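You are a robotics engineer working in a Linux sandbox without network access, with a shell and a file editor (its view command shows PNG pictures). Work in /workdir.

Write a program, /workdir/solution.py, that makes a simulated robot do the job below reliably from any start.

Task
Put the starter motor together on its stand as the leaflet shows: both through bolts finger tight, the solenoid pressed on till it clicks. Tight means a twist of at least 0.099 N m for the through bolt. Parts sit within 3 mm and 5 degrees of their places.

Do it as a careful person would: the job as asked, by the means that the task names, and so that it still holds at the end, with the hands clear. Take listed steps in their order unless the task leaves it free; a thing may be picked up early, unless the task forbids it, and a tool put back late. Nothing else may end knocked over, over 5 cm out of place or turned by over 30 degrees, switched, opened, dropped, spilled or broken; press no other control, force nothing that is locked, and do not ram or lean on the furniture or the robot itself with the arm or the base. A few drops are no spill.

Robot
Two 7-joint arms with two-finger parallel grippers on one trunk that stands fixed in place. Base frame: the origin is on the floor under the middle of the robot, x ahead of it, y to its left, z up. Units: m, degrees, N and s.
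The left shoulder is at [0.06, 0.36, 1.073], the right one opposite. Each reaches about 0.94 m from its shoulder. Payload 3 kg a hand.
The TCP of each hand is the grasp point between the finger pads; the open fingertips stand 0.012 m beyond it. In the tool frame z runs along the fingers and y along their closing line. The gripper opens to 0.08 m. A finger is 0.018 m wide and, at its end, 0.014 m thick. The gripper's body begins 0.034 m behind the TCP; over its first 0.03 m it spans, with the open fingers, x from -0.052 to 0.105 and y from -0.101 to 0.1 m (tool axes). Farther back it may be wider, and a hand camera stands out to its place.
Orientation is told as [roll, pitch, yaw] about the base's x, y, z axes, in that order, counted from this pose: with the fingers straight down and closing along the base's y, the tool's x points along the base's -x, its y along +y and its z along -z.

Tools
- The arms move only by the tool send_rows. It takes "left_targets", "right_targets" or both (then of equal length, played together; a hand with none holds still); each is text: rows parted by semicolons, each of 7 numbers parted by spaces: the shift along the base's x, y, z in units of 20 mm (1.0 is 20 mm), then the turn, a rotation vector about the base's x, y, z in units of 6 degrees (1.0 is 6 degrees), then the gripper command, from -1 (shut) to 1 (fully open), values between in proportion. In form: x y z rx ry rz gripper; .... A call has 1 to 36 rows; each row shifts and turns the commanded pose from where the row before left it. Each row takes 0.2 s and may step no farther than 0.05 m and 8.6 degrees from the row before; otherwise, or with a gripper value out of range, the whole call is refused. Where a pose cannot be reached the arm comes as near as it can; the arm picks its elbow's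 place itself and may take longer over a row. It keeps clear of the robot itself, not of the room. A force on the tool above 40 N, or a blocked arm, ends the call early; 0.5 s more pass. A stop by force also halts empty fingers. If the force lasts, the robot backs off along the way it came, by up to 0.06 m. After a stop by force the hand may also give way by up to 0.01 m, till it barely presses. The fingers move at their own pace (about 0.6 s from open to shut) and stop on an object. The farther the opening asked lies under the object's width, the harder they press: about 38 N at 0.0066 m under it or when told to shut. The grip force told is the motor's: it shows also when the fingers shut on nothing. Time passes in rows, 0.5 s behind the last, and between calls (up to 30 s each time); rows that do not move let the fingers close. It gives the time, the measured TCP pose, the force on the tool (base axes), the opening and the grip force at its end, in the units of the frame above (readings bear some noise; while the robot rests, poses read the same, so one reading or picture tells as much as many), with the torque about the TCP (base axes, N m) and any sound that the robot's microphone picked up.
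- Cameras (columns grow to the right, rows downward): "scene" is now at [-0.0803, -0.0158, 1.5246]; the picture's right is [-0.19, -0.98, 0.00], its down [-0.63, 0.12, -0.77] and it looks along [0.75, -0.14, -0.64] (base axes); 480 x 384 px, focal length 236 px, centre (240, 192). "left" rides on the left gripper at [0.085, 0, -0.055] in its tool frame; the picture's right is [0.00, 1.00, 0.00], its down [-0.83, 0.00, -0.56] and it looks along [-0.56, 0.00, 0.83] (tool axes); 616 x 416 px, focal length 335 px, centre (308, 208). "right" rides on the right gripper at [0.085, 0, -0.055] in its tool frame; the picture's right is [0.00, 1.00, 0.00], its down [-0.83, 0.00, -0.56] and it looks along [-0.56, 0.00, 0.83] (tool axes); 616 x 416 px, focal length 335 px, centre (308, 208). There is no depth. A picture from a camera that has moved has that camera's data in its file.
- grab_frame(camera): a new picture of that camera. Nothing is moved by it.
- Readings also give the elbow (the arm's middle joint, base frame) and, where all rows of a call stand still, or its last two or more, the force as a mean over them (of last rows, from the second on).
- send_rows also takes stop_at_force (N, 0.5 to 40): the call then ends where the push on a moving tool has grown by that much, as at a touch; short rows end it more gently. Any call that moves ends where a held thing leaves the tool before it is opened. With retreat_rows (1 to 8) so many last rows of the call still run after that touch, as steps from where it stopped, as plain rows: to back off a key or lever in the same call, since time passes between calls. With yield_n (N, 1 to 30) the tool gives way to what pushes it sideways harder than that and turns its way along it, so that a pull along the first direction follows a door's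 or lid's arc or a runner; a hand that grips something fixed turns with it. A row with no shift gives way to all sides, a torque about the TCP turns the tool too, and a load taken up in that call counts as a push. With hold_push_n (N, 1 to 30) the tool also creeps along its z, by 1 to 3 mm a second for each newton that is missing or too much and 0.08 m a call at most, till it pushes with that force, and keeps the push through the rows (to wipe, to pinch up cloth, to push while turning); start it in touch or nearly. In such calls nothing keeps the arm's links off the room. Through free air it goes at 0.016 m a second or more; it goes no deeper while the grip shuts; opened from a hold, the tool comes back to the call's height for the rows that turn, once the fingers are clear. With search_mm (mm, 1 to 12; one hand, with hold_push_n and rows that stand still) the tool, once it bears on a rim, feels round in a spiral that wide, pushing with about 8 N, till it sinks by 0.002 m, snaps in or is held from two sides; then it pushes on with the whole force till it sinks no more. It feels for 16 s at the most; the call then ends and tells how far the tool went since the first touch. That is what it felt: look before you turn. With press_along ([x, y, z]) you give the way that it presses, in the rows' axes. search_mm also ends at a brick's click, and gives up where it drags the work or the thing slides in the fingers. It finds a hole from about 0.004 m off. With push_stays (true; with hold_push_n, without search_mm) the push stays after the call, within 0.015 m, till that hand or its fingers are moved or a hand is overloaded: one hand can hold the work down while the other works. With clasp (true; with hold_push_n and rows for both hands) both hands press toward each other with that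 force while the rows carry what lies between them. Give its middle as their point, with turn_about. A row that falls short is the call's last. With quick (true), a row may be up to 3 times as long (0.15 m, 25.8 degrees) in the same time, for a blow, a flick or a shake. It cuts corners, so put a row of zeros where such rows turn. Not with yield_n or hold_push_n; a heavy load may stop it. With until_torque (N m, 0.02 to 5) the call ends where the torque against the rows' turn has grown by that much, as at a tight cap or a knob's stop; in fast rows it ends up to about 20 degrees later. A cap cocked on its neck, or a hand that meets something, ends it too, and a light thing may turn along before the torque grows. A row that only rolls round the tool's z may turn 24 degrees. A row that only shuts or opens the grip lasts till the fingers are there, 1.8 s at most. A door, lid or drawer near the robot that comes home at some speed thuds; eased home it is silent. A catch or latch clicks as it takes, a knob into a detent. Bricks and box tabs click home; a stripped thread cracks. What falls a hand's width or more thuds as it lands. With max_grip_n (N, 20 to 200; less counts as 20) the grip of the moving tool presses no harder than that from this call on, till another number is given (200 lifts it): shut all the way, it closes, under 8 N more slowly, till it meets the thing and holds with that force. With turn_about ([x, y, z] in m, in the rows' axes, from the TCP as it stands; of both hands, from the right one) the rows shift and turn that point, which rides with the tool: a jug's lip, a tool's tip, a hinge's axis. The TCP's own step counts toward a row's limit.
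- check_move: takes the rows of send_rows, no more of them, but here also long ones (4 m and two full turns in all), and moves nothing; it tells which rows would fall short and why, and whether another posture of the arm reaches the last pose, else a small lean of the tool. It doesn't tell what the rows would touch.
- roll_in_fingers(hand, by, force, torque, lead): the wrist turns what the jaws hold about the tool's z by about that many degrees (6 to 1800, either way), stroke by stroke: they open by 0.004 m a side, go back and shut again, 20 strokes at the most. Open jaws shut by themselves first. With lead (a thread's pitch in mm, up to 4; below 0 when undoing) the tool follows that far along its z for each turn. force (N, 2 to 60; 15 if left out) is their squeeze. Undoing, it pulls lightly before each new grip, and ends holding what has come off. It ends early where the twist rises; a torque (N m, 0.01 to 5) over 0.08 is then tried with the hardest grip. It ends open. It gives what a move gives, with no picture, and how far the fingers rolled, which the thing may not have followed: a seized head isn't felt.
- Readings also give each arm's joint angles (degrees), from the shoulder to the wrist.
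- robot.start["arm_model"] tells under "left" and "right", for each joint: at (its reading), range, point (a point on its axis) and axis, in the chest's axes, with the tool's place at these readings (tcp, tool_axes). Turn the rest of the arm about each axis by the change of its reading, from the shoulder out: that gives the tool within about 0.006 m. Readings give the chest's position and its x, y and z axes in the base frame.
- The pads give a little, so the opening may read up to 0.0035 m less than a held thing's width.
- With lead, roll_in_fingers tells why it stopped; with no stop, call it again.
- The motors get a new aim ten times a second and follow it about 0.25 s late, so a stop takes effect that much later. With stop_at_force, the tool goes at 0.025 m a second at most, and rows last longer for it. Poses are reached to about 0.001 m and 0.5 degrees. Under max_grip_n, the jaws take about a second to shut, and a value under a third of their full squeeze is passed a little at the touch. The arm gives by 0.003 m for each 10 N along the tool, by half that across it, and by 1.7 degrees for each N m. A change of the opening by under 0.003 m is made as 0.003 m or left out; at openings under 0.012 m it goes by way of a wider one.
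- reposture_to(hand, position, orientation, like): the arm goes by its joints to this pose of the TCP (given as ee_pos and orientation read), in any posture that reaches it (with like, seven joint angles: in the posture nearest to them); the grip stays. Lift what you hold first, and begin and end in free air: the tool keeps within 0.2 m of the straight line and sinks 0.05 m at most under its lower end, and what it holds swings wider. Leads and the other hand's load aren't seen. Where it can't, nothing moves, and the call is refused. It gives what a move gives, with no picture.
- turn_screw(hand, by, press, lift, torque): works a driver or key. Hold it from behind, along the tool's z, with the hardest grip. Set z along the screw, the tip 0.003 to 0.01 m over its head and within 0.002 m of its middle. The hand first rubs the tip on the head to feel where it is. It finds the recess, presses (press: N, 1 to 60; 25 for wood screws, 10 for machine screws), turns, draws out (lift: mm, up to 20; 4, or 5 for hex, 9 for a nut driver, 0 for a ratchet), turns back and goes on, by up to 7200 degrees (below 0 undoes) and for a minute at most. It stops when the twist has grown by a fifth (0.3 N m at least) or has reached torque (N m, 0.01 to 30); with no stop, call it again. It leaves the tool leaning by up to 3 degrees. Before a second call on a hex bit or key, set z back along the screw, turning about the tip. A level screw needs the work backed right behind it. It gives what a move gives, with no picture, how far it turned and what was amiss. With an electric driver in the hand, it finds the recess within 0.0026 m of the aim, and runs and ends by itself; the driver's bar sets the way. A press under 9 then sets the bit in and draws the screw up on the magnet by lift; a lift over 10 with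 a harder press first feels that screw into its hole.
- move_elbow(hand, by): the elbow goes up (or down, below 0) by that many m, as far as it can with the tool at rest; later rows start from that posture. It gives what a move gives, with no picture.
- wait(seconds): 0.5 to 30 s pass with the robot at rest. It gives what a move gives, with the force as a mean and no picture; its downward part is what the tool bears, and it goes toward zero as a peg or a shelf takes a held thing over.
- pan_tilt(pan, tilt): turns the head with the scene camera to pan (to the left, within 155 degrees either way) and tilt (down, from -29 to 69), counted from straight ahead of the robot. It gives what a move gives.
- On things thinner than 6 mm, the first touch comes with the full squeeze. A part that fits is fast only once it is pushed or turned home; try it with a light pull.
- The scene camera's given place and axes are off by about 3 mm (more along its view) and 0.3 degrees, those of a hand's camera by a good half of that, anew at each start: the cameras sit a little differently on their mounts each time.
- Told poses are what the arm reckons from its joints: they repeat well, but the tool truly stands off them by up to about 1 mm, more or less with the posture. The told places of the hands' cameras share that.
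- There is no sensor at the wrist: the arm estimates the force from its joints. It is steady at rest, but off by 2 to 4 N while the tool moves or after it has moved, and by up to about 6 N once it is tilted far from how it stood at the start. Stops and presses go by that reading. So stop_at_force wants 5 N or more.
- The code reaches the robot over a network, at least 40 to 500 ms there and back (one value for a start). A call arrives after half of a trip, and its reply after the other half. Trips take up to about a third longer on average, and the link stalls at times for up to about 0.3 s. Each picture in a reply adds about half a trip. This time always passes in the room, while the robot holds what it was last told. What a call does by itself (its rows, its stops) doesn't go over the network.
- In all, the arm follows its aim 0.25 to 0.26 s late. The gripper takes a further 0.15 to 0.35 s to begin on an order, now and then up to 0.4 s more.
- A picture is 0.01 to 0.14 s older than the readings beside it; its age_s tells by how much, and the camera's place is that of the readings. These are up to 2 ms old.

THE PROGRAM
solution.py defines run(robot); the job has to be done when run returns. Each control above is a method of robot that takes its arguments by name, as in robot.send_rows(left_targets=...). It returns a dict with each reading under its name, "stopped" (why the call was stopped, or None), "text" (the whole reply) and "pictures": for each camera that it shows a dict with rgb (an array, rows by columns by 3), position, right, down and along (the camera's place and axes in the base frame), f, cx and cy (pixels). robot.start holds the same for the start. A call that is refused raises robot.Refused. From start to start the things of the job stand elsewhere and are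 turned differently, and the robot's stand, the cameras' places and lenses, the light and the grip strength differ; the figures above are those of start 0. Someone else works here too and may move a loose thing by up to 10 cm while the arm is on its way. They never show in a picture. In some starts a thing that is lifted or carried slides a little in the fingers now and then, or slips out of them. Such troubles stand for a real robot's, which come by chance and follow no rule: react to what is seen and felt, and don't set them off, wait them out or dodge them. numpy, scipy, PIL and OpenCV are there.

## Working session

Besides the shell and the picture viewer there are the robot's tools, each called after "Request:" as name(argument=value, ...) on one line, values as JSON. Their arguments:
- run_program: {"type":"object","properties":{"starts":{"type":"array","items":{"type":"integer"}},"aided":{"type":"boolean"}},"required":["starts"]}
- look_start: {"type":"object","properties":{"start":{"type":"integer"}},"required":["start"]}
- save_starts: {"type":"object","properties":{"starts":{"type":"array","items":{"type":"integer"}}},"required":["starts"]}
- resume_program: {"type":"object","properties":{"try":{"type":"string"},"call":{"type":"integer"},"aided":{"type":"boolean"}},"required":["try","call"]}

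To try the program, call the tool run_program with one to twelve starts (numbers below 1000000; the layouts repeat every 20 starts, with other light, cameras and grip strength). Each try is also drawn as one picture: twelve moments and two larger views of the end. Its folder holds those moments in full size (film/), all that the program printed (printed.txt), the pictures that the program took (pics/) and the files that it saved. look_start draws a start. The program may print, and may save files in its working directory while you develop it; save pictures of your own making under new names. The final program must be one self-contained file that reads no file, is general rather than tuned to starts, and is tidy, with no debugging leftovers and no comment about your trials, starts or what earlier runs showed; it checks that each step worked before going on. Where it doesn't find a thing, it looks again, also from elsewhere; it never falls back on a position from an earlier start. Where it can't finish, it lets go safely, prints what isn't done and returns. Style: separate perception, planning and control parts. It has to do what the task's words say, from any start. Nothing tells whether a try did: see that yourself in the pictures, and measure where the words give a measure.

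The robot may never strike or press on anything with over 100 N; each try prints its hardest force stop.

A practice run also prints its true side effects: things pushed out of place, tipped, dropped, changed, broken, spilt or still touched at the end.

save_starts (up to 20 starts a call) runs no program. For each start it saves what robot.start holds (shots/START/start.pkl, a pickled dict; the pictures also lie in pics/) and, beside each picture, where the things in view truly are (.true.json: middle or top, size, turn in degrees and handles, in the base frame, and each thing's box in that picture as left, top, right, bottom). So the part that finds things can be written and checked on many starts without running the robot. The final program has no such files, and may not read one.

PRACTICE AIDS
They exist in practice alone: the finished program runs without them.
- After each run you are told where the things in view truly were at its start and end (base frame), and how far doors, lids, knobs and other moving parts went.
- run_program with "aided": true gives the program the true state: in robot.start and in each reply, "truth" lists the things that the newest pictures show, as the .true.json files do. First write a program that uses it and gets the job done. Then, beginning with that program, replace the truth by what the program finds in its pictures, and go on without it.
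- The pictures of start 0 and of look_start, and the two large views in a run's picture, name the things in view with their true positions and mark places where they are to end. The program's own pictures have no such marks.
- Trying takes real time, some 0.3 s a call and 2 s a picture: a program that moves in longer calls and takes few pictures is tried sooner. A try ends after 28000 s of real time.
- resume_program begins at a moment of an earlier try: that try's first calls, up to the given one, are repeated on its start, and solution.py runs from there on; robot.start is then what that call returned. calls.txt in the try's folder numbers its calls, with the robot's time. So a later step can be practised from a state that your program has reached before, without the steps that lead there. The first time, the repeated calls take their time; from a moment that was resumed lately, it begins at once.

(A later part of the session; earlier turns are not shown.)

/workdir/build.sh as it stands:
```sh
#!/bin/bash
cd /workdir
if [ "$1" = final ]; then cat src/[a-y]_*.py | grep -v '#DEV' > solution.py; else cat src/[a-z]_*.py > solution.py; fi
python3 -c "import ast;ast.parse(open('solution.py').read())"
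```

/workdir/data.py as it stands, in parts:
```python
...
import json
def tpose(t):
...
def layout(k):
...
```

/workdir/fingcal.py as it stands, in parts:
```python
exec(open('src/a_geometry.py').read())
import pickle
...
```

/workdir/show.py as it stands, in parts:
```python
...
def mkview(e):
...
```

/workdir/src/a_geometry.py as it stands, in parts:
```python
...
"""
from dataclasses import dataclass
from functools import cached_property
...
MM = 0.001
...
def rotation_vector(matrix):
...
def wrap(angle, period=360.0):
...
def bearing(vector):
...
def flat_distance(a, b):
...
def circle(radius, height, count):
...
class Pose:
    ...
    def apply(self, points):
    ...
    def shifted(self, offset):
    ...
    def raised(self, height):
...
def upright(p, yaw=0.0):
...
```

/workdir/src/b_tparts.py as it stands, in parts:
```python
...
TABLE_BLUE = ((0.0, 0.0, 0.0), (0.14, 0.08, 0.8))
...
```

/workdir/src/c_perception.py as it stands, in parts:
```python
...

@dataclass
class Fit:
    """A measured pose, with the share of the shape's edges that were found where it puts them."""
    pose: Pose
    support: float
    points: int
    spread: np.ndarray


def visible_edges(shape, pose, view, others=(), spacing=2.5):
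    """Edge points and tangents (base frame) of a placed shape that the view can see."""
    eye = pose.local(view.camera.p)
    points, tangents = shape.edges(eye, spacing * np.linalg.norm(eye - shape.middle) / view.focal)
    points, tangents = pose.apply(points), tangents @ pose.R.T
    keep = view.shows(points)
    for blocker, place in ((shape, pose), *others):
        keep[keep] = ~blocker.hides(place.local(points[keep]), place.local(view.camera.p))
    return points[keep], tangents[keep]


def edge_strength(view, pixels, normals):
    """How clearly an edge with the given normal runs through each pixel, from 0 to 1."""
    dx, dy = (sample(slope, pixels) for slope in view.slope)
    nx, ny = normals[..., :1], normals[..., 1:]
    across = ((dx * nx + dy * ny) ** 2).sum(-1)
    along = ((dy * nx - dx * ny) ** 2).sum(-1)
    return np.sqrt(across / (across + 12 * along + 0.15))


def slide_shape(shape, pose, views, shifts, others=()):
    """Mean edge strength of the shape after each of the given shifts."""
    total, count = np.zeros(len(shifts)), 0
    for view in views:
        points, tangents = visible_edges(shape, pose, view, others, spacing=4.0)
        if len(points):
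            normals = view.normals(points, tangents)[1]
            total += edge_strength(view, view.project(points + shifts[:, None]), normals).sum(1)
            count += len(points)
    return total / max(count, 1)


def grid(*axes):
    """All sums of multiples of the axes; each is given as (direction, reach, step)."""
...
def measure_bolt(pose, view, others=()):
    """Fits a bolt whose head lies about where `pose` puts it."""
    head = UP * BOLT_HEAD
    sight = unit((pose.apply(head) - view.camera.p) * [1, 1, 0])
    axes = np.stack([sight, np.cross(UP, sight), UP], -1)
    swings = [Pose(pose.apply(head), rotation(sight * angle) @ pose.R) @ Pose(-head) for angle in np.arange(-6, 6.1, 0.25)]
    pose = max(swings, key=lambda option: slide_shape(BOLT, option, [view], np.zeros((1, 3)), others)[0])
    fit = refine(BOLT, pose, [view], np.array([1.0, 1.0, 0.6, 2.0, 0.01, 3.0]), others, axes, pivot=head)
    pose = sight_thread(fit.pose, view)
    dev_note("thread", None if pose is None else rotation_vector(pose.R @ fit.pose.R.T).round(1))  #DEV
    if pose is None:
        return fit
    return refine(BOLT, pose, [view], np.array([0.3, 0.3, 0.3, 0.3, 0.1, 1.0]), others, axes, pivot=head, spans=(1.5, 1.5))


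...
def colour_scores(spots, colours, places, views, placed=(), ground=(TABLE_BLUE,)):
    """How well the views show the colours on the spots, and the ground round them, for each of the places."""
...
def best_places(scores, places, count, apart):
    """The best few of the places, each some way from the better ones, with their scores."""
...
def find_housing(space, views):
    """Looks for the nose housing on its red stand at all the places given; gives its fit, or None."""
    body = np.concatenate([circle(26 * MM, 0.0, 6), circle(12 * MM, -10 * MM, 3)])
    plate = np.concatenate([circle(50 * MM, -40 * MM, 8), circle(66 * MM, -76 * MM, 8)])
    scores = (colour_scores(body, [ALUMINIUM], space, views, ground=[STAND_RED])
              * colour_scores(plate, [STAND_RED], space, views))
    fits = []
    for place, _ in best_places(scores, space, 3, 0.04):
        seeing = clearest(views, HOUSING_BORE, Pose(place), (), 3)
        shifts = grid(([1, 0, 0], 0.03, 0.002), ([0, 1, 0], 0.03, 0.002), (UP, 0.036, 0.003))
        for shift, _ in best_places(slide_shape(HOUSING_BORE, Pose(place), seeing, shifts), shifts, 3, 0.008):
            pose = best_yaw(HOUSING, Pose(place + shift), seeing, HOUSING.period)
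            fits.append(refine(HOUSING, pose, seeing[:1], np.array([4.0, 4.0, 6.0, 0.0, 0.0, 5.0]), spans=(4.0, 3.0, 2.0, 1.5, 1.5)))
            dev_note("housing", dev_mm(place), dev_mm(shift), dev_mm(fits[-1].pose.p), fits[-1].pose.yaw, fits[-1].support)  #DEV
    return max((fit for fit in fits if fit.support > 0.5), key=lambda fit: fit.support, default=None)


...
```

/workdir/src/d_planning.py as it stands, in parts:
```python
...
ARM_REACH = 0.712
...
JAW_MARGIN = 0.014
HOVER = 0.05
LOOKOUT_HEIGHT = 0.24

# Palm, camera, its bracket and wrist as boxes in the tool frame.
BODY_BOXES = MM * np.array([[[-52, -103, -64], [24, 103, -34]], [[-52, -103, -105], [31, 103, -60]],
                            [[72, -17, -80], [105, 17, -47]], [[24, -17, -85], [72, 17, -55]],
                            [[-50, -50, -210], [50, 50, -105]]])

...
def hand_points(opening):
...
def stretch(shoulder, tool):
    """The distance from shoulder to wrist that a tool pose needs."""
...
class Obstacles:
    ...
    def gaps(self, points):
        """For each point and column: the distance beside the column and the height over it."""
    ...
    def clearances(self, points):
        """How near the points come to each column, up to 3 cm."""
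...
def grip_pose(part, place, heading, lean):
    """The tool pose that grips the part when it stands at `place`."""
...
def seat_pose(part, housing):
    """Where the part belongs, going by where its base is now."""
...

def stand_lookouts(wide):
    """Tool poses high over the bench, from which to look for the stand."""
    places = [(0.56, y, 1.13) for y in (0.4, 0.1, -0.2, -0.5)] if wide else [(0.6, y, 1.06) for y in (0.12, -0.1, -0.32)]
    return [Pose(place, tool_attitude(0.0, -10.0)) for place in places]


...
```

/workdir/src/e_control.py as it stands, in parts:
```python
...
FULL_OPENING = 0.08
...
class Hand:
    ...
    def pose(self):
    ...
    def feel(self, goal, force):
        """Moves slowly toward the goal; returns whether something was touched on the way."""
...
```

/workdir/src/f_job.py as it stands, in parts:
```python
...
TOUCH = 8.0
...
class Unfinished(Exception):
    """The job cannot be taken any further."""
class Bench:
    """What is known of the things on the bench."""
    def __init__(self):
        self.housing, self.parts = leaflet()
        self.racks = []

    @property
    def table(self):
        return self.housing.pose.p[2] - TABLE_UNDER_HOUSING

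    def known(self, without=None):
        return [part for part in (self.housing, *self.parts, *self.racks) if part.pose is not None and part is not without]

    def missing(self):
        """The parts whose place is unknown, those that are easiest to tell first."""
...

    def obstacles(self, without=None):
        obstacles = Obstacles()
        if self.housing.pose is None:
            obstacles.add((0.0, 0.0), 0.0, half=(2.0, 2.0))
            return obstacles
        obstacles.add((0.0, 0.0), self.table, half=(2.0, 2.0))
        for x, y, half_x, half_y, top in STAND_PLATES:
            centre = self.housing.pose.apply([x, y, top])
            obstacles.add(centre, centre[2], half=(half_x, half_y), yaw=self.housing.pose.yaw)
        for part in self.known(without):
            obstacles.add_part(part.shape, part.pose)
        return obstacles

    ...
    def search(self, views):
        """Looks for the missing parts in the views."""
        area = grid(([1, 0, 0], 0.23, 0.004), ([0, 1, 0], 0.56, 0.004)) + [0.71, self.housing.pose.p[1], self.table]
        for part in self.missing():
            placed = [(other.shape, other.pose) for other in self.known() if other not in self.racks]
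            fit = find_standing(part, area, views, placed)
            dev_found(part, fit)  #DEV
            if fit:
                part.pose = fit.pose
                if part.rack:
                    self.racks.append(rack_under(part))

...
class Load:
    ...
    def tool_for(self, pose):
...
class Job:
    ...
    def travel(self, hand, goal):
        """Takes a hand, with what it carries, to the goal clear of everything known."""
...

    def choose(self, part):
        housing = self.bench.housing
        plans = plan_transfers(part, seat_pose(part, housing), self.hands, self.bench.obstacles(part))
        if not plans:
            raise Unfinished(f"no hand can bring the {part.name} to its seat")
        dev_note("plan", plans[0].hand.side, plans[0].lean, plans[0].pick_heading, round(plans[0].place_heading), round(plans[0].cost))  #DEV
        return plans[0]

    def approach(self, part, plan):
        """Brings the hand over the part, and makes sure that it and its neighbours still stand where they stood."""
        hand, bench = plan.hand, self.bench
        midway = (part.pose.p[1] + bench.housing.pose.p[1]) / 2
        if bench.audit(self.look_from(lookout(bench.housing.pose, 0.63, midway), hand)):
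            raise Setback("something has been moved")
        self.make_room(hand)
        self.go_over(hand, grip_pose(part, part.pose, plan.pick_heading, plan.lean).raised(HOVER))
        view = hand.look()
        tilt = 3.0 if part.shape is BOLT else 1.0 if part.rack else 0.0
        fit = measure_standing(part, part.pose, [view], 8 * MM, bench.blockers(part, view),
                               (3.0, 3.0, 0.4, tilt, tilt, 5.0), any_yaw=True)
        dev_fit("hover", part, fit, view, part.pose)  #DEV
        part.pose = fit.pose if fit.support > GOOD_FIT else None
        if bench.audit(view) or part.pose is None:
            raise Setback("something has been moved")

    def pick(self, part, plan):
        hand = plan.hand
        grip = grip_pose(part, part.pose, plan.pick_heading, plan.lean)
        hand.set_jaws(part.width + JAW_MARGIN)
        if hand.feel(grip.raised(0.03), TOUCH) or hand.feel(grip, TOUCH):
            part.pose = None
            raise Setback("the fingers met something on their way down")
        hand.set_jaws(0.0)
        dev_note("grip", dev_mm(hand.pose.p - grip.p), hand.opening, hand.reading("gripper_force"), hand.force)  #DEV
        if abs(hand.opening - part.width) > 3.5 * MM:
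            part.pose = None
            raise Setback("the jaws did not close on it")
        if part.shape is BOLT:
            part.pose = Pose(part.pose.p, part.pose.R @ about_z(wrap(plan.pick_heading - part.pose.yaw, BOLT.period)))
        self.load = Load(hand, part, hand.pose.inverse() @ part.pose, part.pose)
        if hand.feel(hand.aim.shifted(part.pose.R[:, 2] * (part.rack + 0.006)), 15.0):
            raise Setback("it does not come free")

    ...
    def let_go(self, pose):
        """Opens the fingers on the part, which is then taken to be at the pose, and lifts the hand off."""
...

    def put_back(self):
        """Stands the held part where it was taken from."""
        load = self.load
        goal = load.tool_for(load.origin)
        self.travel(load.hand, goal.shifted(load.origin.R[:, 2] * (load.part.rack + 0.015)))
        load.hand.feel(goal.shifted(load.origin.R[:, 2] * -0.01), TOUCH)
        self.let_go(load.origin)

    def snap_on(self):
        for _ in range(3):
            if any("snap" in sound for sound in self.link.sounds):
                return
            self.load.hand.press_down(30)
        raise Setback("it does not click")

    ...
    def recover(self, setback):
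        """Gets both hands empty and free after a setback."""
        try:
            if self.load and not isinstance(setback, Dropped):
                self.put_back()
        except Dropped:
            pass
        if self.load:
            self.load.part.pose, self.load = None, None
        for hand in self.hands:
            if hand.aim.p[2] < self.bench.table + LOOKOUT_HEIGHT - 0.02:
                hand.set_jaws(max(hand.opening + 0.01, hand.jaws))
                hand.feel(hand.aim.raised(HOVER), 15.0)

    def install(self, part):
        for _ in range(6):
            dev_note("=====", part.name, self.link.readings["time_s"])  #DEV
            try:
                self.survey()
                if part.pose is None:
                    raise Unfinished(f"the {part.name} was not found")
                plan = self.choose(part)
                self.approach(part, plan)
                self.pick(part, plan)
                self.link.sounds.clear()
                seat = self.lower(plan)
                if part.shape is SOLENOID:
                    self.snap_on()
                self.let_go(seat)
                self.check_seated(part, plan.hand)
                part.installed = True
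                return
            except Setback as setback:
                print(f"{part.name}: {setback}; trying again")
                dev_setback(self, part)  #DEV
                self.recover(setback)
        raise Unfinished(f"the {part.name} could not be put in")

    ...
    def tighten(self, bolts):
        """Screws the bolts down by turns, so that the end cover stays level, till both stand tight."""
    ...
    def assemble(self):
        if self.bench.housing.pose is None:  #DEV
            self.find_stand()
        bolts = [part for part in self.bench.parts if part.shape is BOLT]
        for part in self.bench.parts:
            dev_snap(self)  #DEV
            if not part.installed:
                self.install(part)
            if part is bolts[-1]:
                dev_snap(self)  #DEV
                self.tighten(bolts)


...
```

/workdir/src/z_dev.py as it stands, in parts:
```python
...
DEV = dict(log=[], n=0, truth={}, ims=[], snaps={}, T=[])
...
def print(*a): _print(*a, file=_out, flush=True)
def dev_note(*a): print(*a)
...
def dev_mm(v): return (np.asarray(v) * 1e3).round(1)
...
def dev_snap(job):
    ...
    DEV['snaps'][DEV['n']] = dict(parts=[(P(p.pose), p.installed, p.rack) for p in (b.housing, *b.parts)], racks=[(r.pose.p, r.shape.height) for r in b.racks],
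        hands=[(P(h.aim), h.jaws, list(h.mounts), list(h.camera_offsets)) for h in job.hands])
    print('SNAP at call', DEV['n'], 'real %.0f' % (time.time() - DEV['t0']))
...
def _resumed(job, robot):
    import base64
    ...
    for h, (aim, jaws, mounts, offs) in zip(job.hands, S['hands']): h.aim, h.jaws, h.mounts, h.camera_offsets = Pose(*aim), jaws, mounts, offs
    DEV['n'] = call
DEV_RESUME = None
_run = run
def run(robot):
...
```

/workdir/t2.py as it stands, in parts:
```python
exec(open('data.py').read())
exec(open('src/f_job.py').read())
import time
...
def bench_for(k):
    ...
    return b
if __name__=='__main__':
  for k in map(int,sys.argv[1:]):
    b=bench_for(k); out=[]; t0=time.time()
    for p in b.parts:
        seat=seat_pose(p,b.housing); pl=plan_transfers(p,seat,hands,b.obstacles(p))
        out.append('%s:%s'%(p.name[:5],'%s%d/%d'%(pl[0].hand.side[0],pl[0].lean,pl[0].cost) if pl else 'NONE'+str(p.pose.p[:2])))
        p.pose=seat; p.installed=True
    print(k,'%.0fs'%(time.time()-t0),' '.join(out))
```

```bash
cd /workdir; python3 - <<'EOF'
s=open('src/d_planning.py').read()
old=s[s.index('@dataclass\nclass Transfer'):s.index('def stand_lookouts')]
new='''@dataclass
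class Transfer:
    """Which hand takes a part, how it stands at the two ends of the way, and the spot if it is only moved aside."""
    part: Part
    hand: "Hand"
    lean: float
    pick_heading: float
    place_heading: float
    cost: float
    spot: Pose = None


def stance_cost(hand, tool, rise, points, obstacles, least_room=0.0):
    """How unfavourable a tool pose is, with the way down to it from `rise` above."""
    reach = max(stretch(hand.shoulder, tool.raised(height)) for height in (0.0, rise))
    swing = abs(wrap(tool_heading(tool) - bearing(tool.p - hand.shoulder)))
    if reach > ARM_REACH or swing > 125:
        return np.inf
    room = obstacles.clearances(tool.apply(points))
    if room.min() < least_room:
        return np.inf
    crowding = 4000 * np.maximum(0.008 - room, 0.0) + 150 * (0.03 - room)
    return 0.004 * swing ** 2 + 1000 * max(reach - 0.695, 0.0) + crowding.sum()


def tool_heading(tool):
    return bearing([tool.R[1, 1], -tool.R[0, 1]])


def plan_transfer(part, release, rise, hands, obstacles, least_room, leans=LEANS):
    """The best way to bring the part to the pose in which it is let go, or None."""
    points = hand_points(min(part.width + JAW_MARGIN, FULL_OPENING))
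    turn = wrap(release.yaw - part.pose.yaw, part.shape.period) if part.keyed else 0.0
    plans = []
    for hand, lean in product(hands, leans):
        picks = np.array([stance_cost(hand, grip_pose(part, part.pose, heading, lean), HOVER, points, obstacles, least_room)
                          for heading in HEADINGS])
        if not np.isfinite(picks.min()):
            continue
        places = np.array([stance_cost(hand, grip_pose(part, release, heading + turn, lean), rise, points, obstacles)
                           for heading in HEADINGS])
        costs = picks[:, None] + places + abs(lean)
        if part.keyed:
            further = np.abs(wrap(HEADINGS[:, None] - HEADINGS))
            costs += np.where(np.abs(wrap(further, part.shape.period)) > 1.0, np.inf, 3 * further)
        pick, place = np.unravel_index(costs.argmin(), costs.shape)
        if np.isfinite(costs[pick, place]):
            plans.append(Transfer(part, hand, lean, HEADINGS[pick], HEADINGS[place] + turn, costs[pick, place]))
    return min(plans, key=lambda plan: plan.cost, default=None)


def plan_install(part, bench, hands, least_room, without=None):
    release = seat_pose(part, bench.housing).raised(part.short)
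    return plan_transfer(part, release, part.entry - part.short + 0.02, hands, bench.obstacles(part, without), least_room)


def plan_aside(part, bench, hands, avoid, without=None):
    """The best way to stand the part on a free spot of the table, away from the place to avoid; or None."""
    obstacles = bench.obstacles(part, without)
    beside, over = obstacles.gaps(bench.clear_table)
    room = np.where(over < -MM, beside, 1.0).min(1) - part.shape.radius
    merits = (np.minimum(room, 0.07) + np.minimum(np.linalg.norm(bench.clear_table - avoid, axis=1) - 0.14, 0.0)
              - 0.1 * np.linalg.norm(bench.clear_table - part.pose.p, axis=1) + 1.0)
    for place, _ in best_places(np.where(room > 0.025, merits, 0.0), bench.clear_table, 3, 0.05):
        spot = upright(place, bench.housing.pose.yaw)
        plan = plan_transfer(part, spot, HOVER, hands, obstacles, ELBOW_ROOM, LEANS + BACKWARD_LEANS)
        if plan:
            return replace(plan, spot=spot)
    return None


def plan_step(part, bench, hands):
    """The next transfer toward installing the part: its own, or one that makes room for it; or None."""
    twins = [other for other in bench.loose() if other.shape is part.shape]
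    plans = [(plan_install(replace(part, pose=twin.pose, rack=twin.rack), bench, hands, ELBOW_ROOM, twin), twin) for twin in twins]
    plan, twin = max(plans, key=lambda entry: entry[0].cost if entry[0] else -1.0)
    if plan:
        part.pose, part.rack, twin.pose, twin.rack = twin.pose, twin.rack, part.pose, part.rack
        return replace(plan, part=part)
    plan = plan_aside(part, bench, hands, bench.housing.pose.p)
    if plan and flat_distance(plan.spot.p, part.pose.p) > 0.02:
        return plan
    neighbours = sorted((other for other in bench.loose() if other is not part and not other.rack),
                        key=lambda other: flat_distance(other.pose.p, part.pose.p))[:3]
    for other in neighbours:
        if plan_install(part, bench, hands, ELBOW_ROOM, other) or plan_aside(part, bench, hands, bench.housing.pose.p, other):
            plan = plan_aside(other, bench, hands, part.pose.p)
            if plan:
                return plan
    return plan_install(part, bench, hands, 0.0) or plan_aside(neighbours[0], bench, hands, part.pose.p)


'''
s=s.replace(old,new)
s=s.replace('LOOKOUT_HEIGHT = 0.24\n','''LOOKOUT_HEIGHT = 0.24
ELBOW_ROOM = 0.003
HEADINGS = np.arange(-180.0, 180.0, 7.5)
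LEANS = (0.0, 6.0, 12.0, 17.0, 22.0, 26.0, 30.0, 34.0, 38.0)
BACKWARD_LEANS = (-10.0, -20.0, -30.0)
''')
open('src/d_planning.py','w').write(s)
s=open('src/a_geometry.py').read()
s=s.replace('from dataclasses import dataclass','from dataclasses import dataclass, replace')
open('src/a_geometry.py','w').write(s)

s=open('src/f_job.py').read()
s=s.replace('''        self.racks = []

''','''        self.racks = []
        self.clear_table = np.zeros((0, 3))

''',1)
s=s.replace('''    def known(self, without=None):
        return [part for part in (self.housing, *self.parts, *self.racks) if part.pose is not None and part is not without]
''','''    def known(self, *without):
        return [part for part in (self.housing, *self.parts, *self.racks) if part.pose is not None and part not in without]

    def loose(self):
        return [part for part in self.known() if not part.installed]
''')
s=s.replace("def obstacles(self, without=None):","def obstacles(self, *without):").replace("for part in self.known(without):","for part in self.known(*without):")
s=s.replace('''        for part in self.missing():
            placed =''','''        places = area[(np.rint((area - area[0]) / 0.004) % 3 == 0).all(1)]
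        patch = np.concatenate([circle(0.02, 0.0, 6), circle(0.045, 0.0, 12)])
        self.clear_table = places[colour_scores(patch, [TABLE_BLUE], places, views) > 0.6]
        for part in self.missing():
            placed =''')
old=s[s.index('    def choose(self'):s.index('    def approach(')]
s=s.replace(old,'')
old=s[s.index('    def put_back(self'):s.index('    def snap_on(')]
new='''    def put_down(self, pose):
        """Stands the held part on the table, or back in its rack."""
        load = self.load
        goal = load.tool_for(pose)
        self.travel(load.hand, goal.shifted(pose.R[:, 2] * (load.part.rack + 0.015)))
        load.hand.feel(goal.shifted(pose.R[:, 2] * -0.01), TOUCH)
        self.let_go(pose)

'''
s=s.replace(old,new).replace("self.put_back()","self.put_down(self.load.origin)")
s=s.replace("def approach(self, part, plan):","def approach(self, plan):").replace("        hand, bench = plan.hand, self.bench\n        midway","        part, hand, bench = plan.part, plan.hand, self.bench\n        midway")
s=s.replace("    def pick(self, part, plan):\n        hand = plan.hand\n","    def pick(self, plan):\n        part, hand = plan.part, plan.hand\n")
s=s.replace('''                plan = self.choose(part)
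                self.approach(part, plan)
                self.pick(part, plan)
''','''                plan = plan_step(part, self.bench, self.hands)
                if plan is None:
                    raise Unfinished(f"no hand can get at the {part.name}")
                dev_note("plan", plan.part.name, plan.hand.side, plan.lean, plan.pick_heading, round(plan.place_heading), round(plan.cost), plan.spot and dev_mm(plan.spot.p))  #DEV
                self.approach(plan)
                self.pick(plan)
                if plan.spot:
                    turn = plan.place_heading - plan.pick_heading
                    plan.part.rack = 0.0
                    self.put_down(upright(plan.spot.p, plan.part.pose.yaw + turn))
                    continue
''')
s=s.replace("for _ in range(6):\n            dev_note(\"=====\"","for _ in range(9):\n            dev_note(\"=====\"")
s=s.replace("                self.tighten(bolts)","                if DEV_SKIP: continue  #DEV\n                self.tighten(bolts)")
open('src/f_job.py','w').write(s)
s=open('src/z_dev.py').read()
s=s.replace("DEV_RESUME = None","DEV_RESUME = None\nDEV_SKIP = False").replace("        hands=[(P(h.aim)","        clear=b.clear_table, hands=[(P(h.aim)").replace("    DEV['n'] = call","    DEV['n'] = call; b.clear_table = S.get('clear', b.clear_table)")
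open('src/z_dev.py','w').write(s)
s=open('src/c_perception.py').read()
s=s.replace('''    dev_note("thread", None if pose is None else rotation_vector(pose.R @ fit.pose.R.T).round(1))  #DEV\n''','')
s=s.replace('''            dev_note("housing", dev_mm(place), dev_mm(shift), dev_mm(fits[-1].pose.p), fits[-1].pose.yaw, fits[-1].support)  #DEV\n''','')
open('src/c_perception.py','w').write(s)
s=open('t2.py').read()
s=s[:s.index("if __name__")]+'''if __name__=='__main__':
  for k in map(int,sys.argv[1:]):
    b=bench_for(k); out=[]; t0=time.time()
    b.clear_table=grid(([1,0,0],.16,.012),([0,1,0],.42,.012))+[.73,-.1,.74]
    for p in b.parts:
      for _ in range(5):
        pl=plan_step(p,b,hands)
        out.append('%s:%s'%(p.name[:3],'%s%d/%d'%(pl.hand.side[0],pl.lean,pl.cost) if pl else 'NONE'+str(p.pose.p[:2])))
        if pl and pl.spot: out[-1]+='<<%s %s to %s>>'%(pl.part.name,pl.part.pose.p[:2].round(2),pl.spot.p[:2].round(2)); pl.part.pose=pl.spot; continue
        p.pose=seat_pose(p,b.housing); p.installed=True; break
    print(k,'%.0fs'%(time.time()-t0),' '.join(out[3:-4]+out[-1:]))
'''
open('t2.py','w').write(s)
EOF
python3 t2.py 0 1 3 5 6 8 9 & python3 t2.py 10 11 12 13 16 17 18; wait
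cat > t7.py <<'EOF'
exec(open('t2.py').read().split("if __name__")[0])
import matplotlib
EOF
cat > t7.py <<'EOF'
exec(open('t2.py').read().split("if __name__")[0])
def dev_found(*a): pass
def dev_cand(*a): pass
ims=[]
for k in sys.argv[1:]:
    log=load(k); vs=[mkview(e) for e in log[3:9]]; b=Bench(); b.housing.pose=upright([.77,-.12,.827]); b.parts=[]; b.search(vs)
    c=b.clear_table; print(k,len(c),c.min(0),c.max(0))
    for y in np.arange(.4,-.66,-.06): print(''.join('#' if np.hypot(*(c[:,:2]-[x,y]).T).min()<.01 else '.' for x in np.arange(.48,.95,.012)),round(y,2))
EOF
python3 t7.py 017_start3
```

```text
10 19s pla:l30/93 pla:l22/83 pla:r0/0<<solenoid [ 0.67 -0.27] to [ 0.59 -0.28]>> pla:r17/110 gea:l26/59 arm:l26/26 fie:r0/23 bru:l30/113 end:r0/32 sol:r38/99
11 14s pla:r6/151 pla:l26/105 pla:r17/86 gea:l26/59 arm:l26/26 fie:r0/17 bru:r0/62 end:r0/19 sol:r38/86
12 13s pla:r6/90 pla:l22/90 pla:r17/87 gea:r0/35 arm:l26/26 fie:r0/27 bru:r0/66 end:r0/35 sol:r38/84
13 16s pla:r30/108 pla:l22/82 pla:r0/0<<solenoid [ 0.6  -0.26] to [ 0.57 -0.33]>> pla:r26/105 gea:l26/59 arm:l26/26 fie:r0/18 bru:l26/79 end:r0/14 sol:r38/102
16 14s pla:r26/108 pla:r26/105 pla:r17/94 gea:l26/59 arm:l26/26 fie:r0/29 bru:r12/58 end:r0/14 thr:r12/26 sol:r38/95
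17 13s pla:r0/211 pla:l22/84 pla:r17/93 gea:l26/59 arm:l26/26 fie:r0/13 bru:r12/62 end:r0/14 sol:r38/87
18 12s pla:r0/86 pla:l22/86 pla:r17/87 gea:l26/59 arm:l26/26 fie:r0/21 bru:l30/105 end:r0/13 sol:r38/123
0 19s pla:r0/67 pla:l22/89 pla:r17/86 gea:l26/59 arm:l26/26 fie:r0/18 bru:l26/74 end:r0/15 sol:r38/120
1 18s pla:r34/214 pla:l17/99 pla:r17/87 gea:l26/59 arm:l26/26 fie:r0/12 bru:l26/78 end:r0/13 sol:r38/110
3 31s pla:r6/72 pla:l22/82 pla:r0/4<<field yoke [ 0.73 -0.31] to [ 0.57 -0.21]>> pla:r0/6<<solenoid [ 0.65 -0.31] to [ 0.6  -0.33]>> pla:r30/170 gea:r17/53 arm:l26/26 fie:r0/12 bru:l26/77 end:r0/18 sol:r38/102
5 15s pla:l34/175 pla:l22/84 pla:r17/86 gea:l26/59 arm:l26/26 fie:r0/15 bru:l26/87 end:r0/26 sol:r38/126
6 14s pla:r0/75 pla:l17/83 pla:r17/86 gea:l26/59 arm:l26/26 fie:r0/16 bru:r12/56 end:r0/17 sol:r38/91
8 15s pla:r0/76 pla:l22/84 pla:r17/86 gea:l26/59 arm:l26/26 fie:r0/13 bru:r22/67 end:r0/15 sol:r38/102
9 16s pla:r30/109 pla:l22/82 pla:r17/86 gea:r26/58 arm:l26/26 fie:r0/29 bru:l26/77 end:r0/15 sol:r38/127
017_start3 846 [ 0.574 -0.632  0.74 ] [0.934 0.4   0.74 ]
........................#####........... 0.4
...........##################........... 0.34
........#################............... 0.28
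...............################......... 0.22
.........................####........... 0.16
.......##########........##............. 0.1
.......#####..####...................... 0.04
........########.................######. -0.02
.......#########........................ -0.08
.......#########........................ -0.14
.......#########...................####. -0.2
.......##########....................##. -0.26
.......####............................. -0.32
........#####............##............. -0.38
.......................#####............ -0.44
.........##################............. -0.5
..........#################............. -0.56
....................###########......... -0.62
```

```bash
cd /workdir; sed -i 's/- avoid, axis=1) - 0.14, 0.0)/- avoid, axis=1) - 0.2, 0.0)/' src/d_planning.py; python3 t2.py 3 10 13; ./build.sh; echo "DEV_SKIP = True" >> solution.py; cat > summ.sh <<'EOF'
#!/bin/bash
for d in /workdir/runs/$1*; do echo "== $(basename $d) $(grep END $d/out.txt)"; grep -E -A${2:-0} "SETBACK|trying|Stopped|Not in|Error|NOT|GONE|heard: (thud|cr)|TOUCHED|force on the tool passed" $d/out.txt | grep -v "^--" | cut -c1-190; done
EOF
chmod +x summ.sh
```

```text
3 27s pla:r6/72 pla:l22/82 pla:r0/3<<field yoke [ 0.73 -0.31] to [ 0.77 -0.52]>> pla:r0/0<<solenoid [ 0.65 -0.31] to [ 0.56 -0.36]>> pla:r30/148 gea:r17/53 arm:l26/26 fie:r0/11 bru:l26/77 end:r0/17 sol:r38/105
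10 16s pla:l30/93 pla:l22/83 pla:r0/2<<solenoid [ 0.67 -0.27] to [ 0.74 -0.46]>> pla:r26/106 gea:l26/59 arm:l26/26 fie:r0/23 bru:l30/113 end:r0/24 sol:r38/110
13 16s pla:r30/108 pla:l22/82 pla:r0/0<<solenoid [ 0.6  -0.26] to [ 0.57 -0.4 ]>> pla:r17/95 gea:l26/59 arm:l26/26 fie:r0/18 bru:l26/79 end:r0/14 sol:r38/107
```

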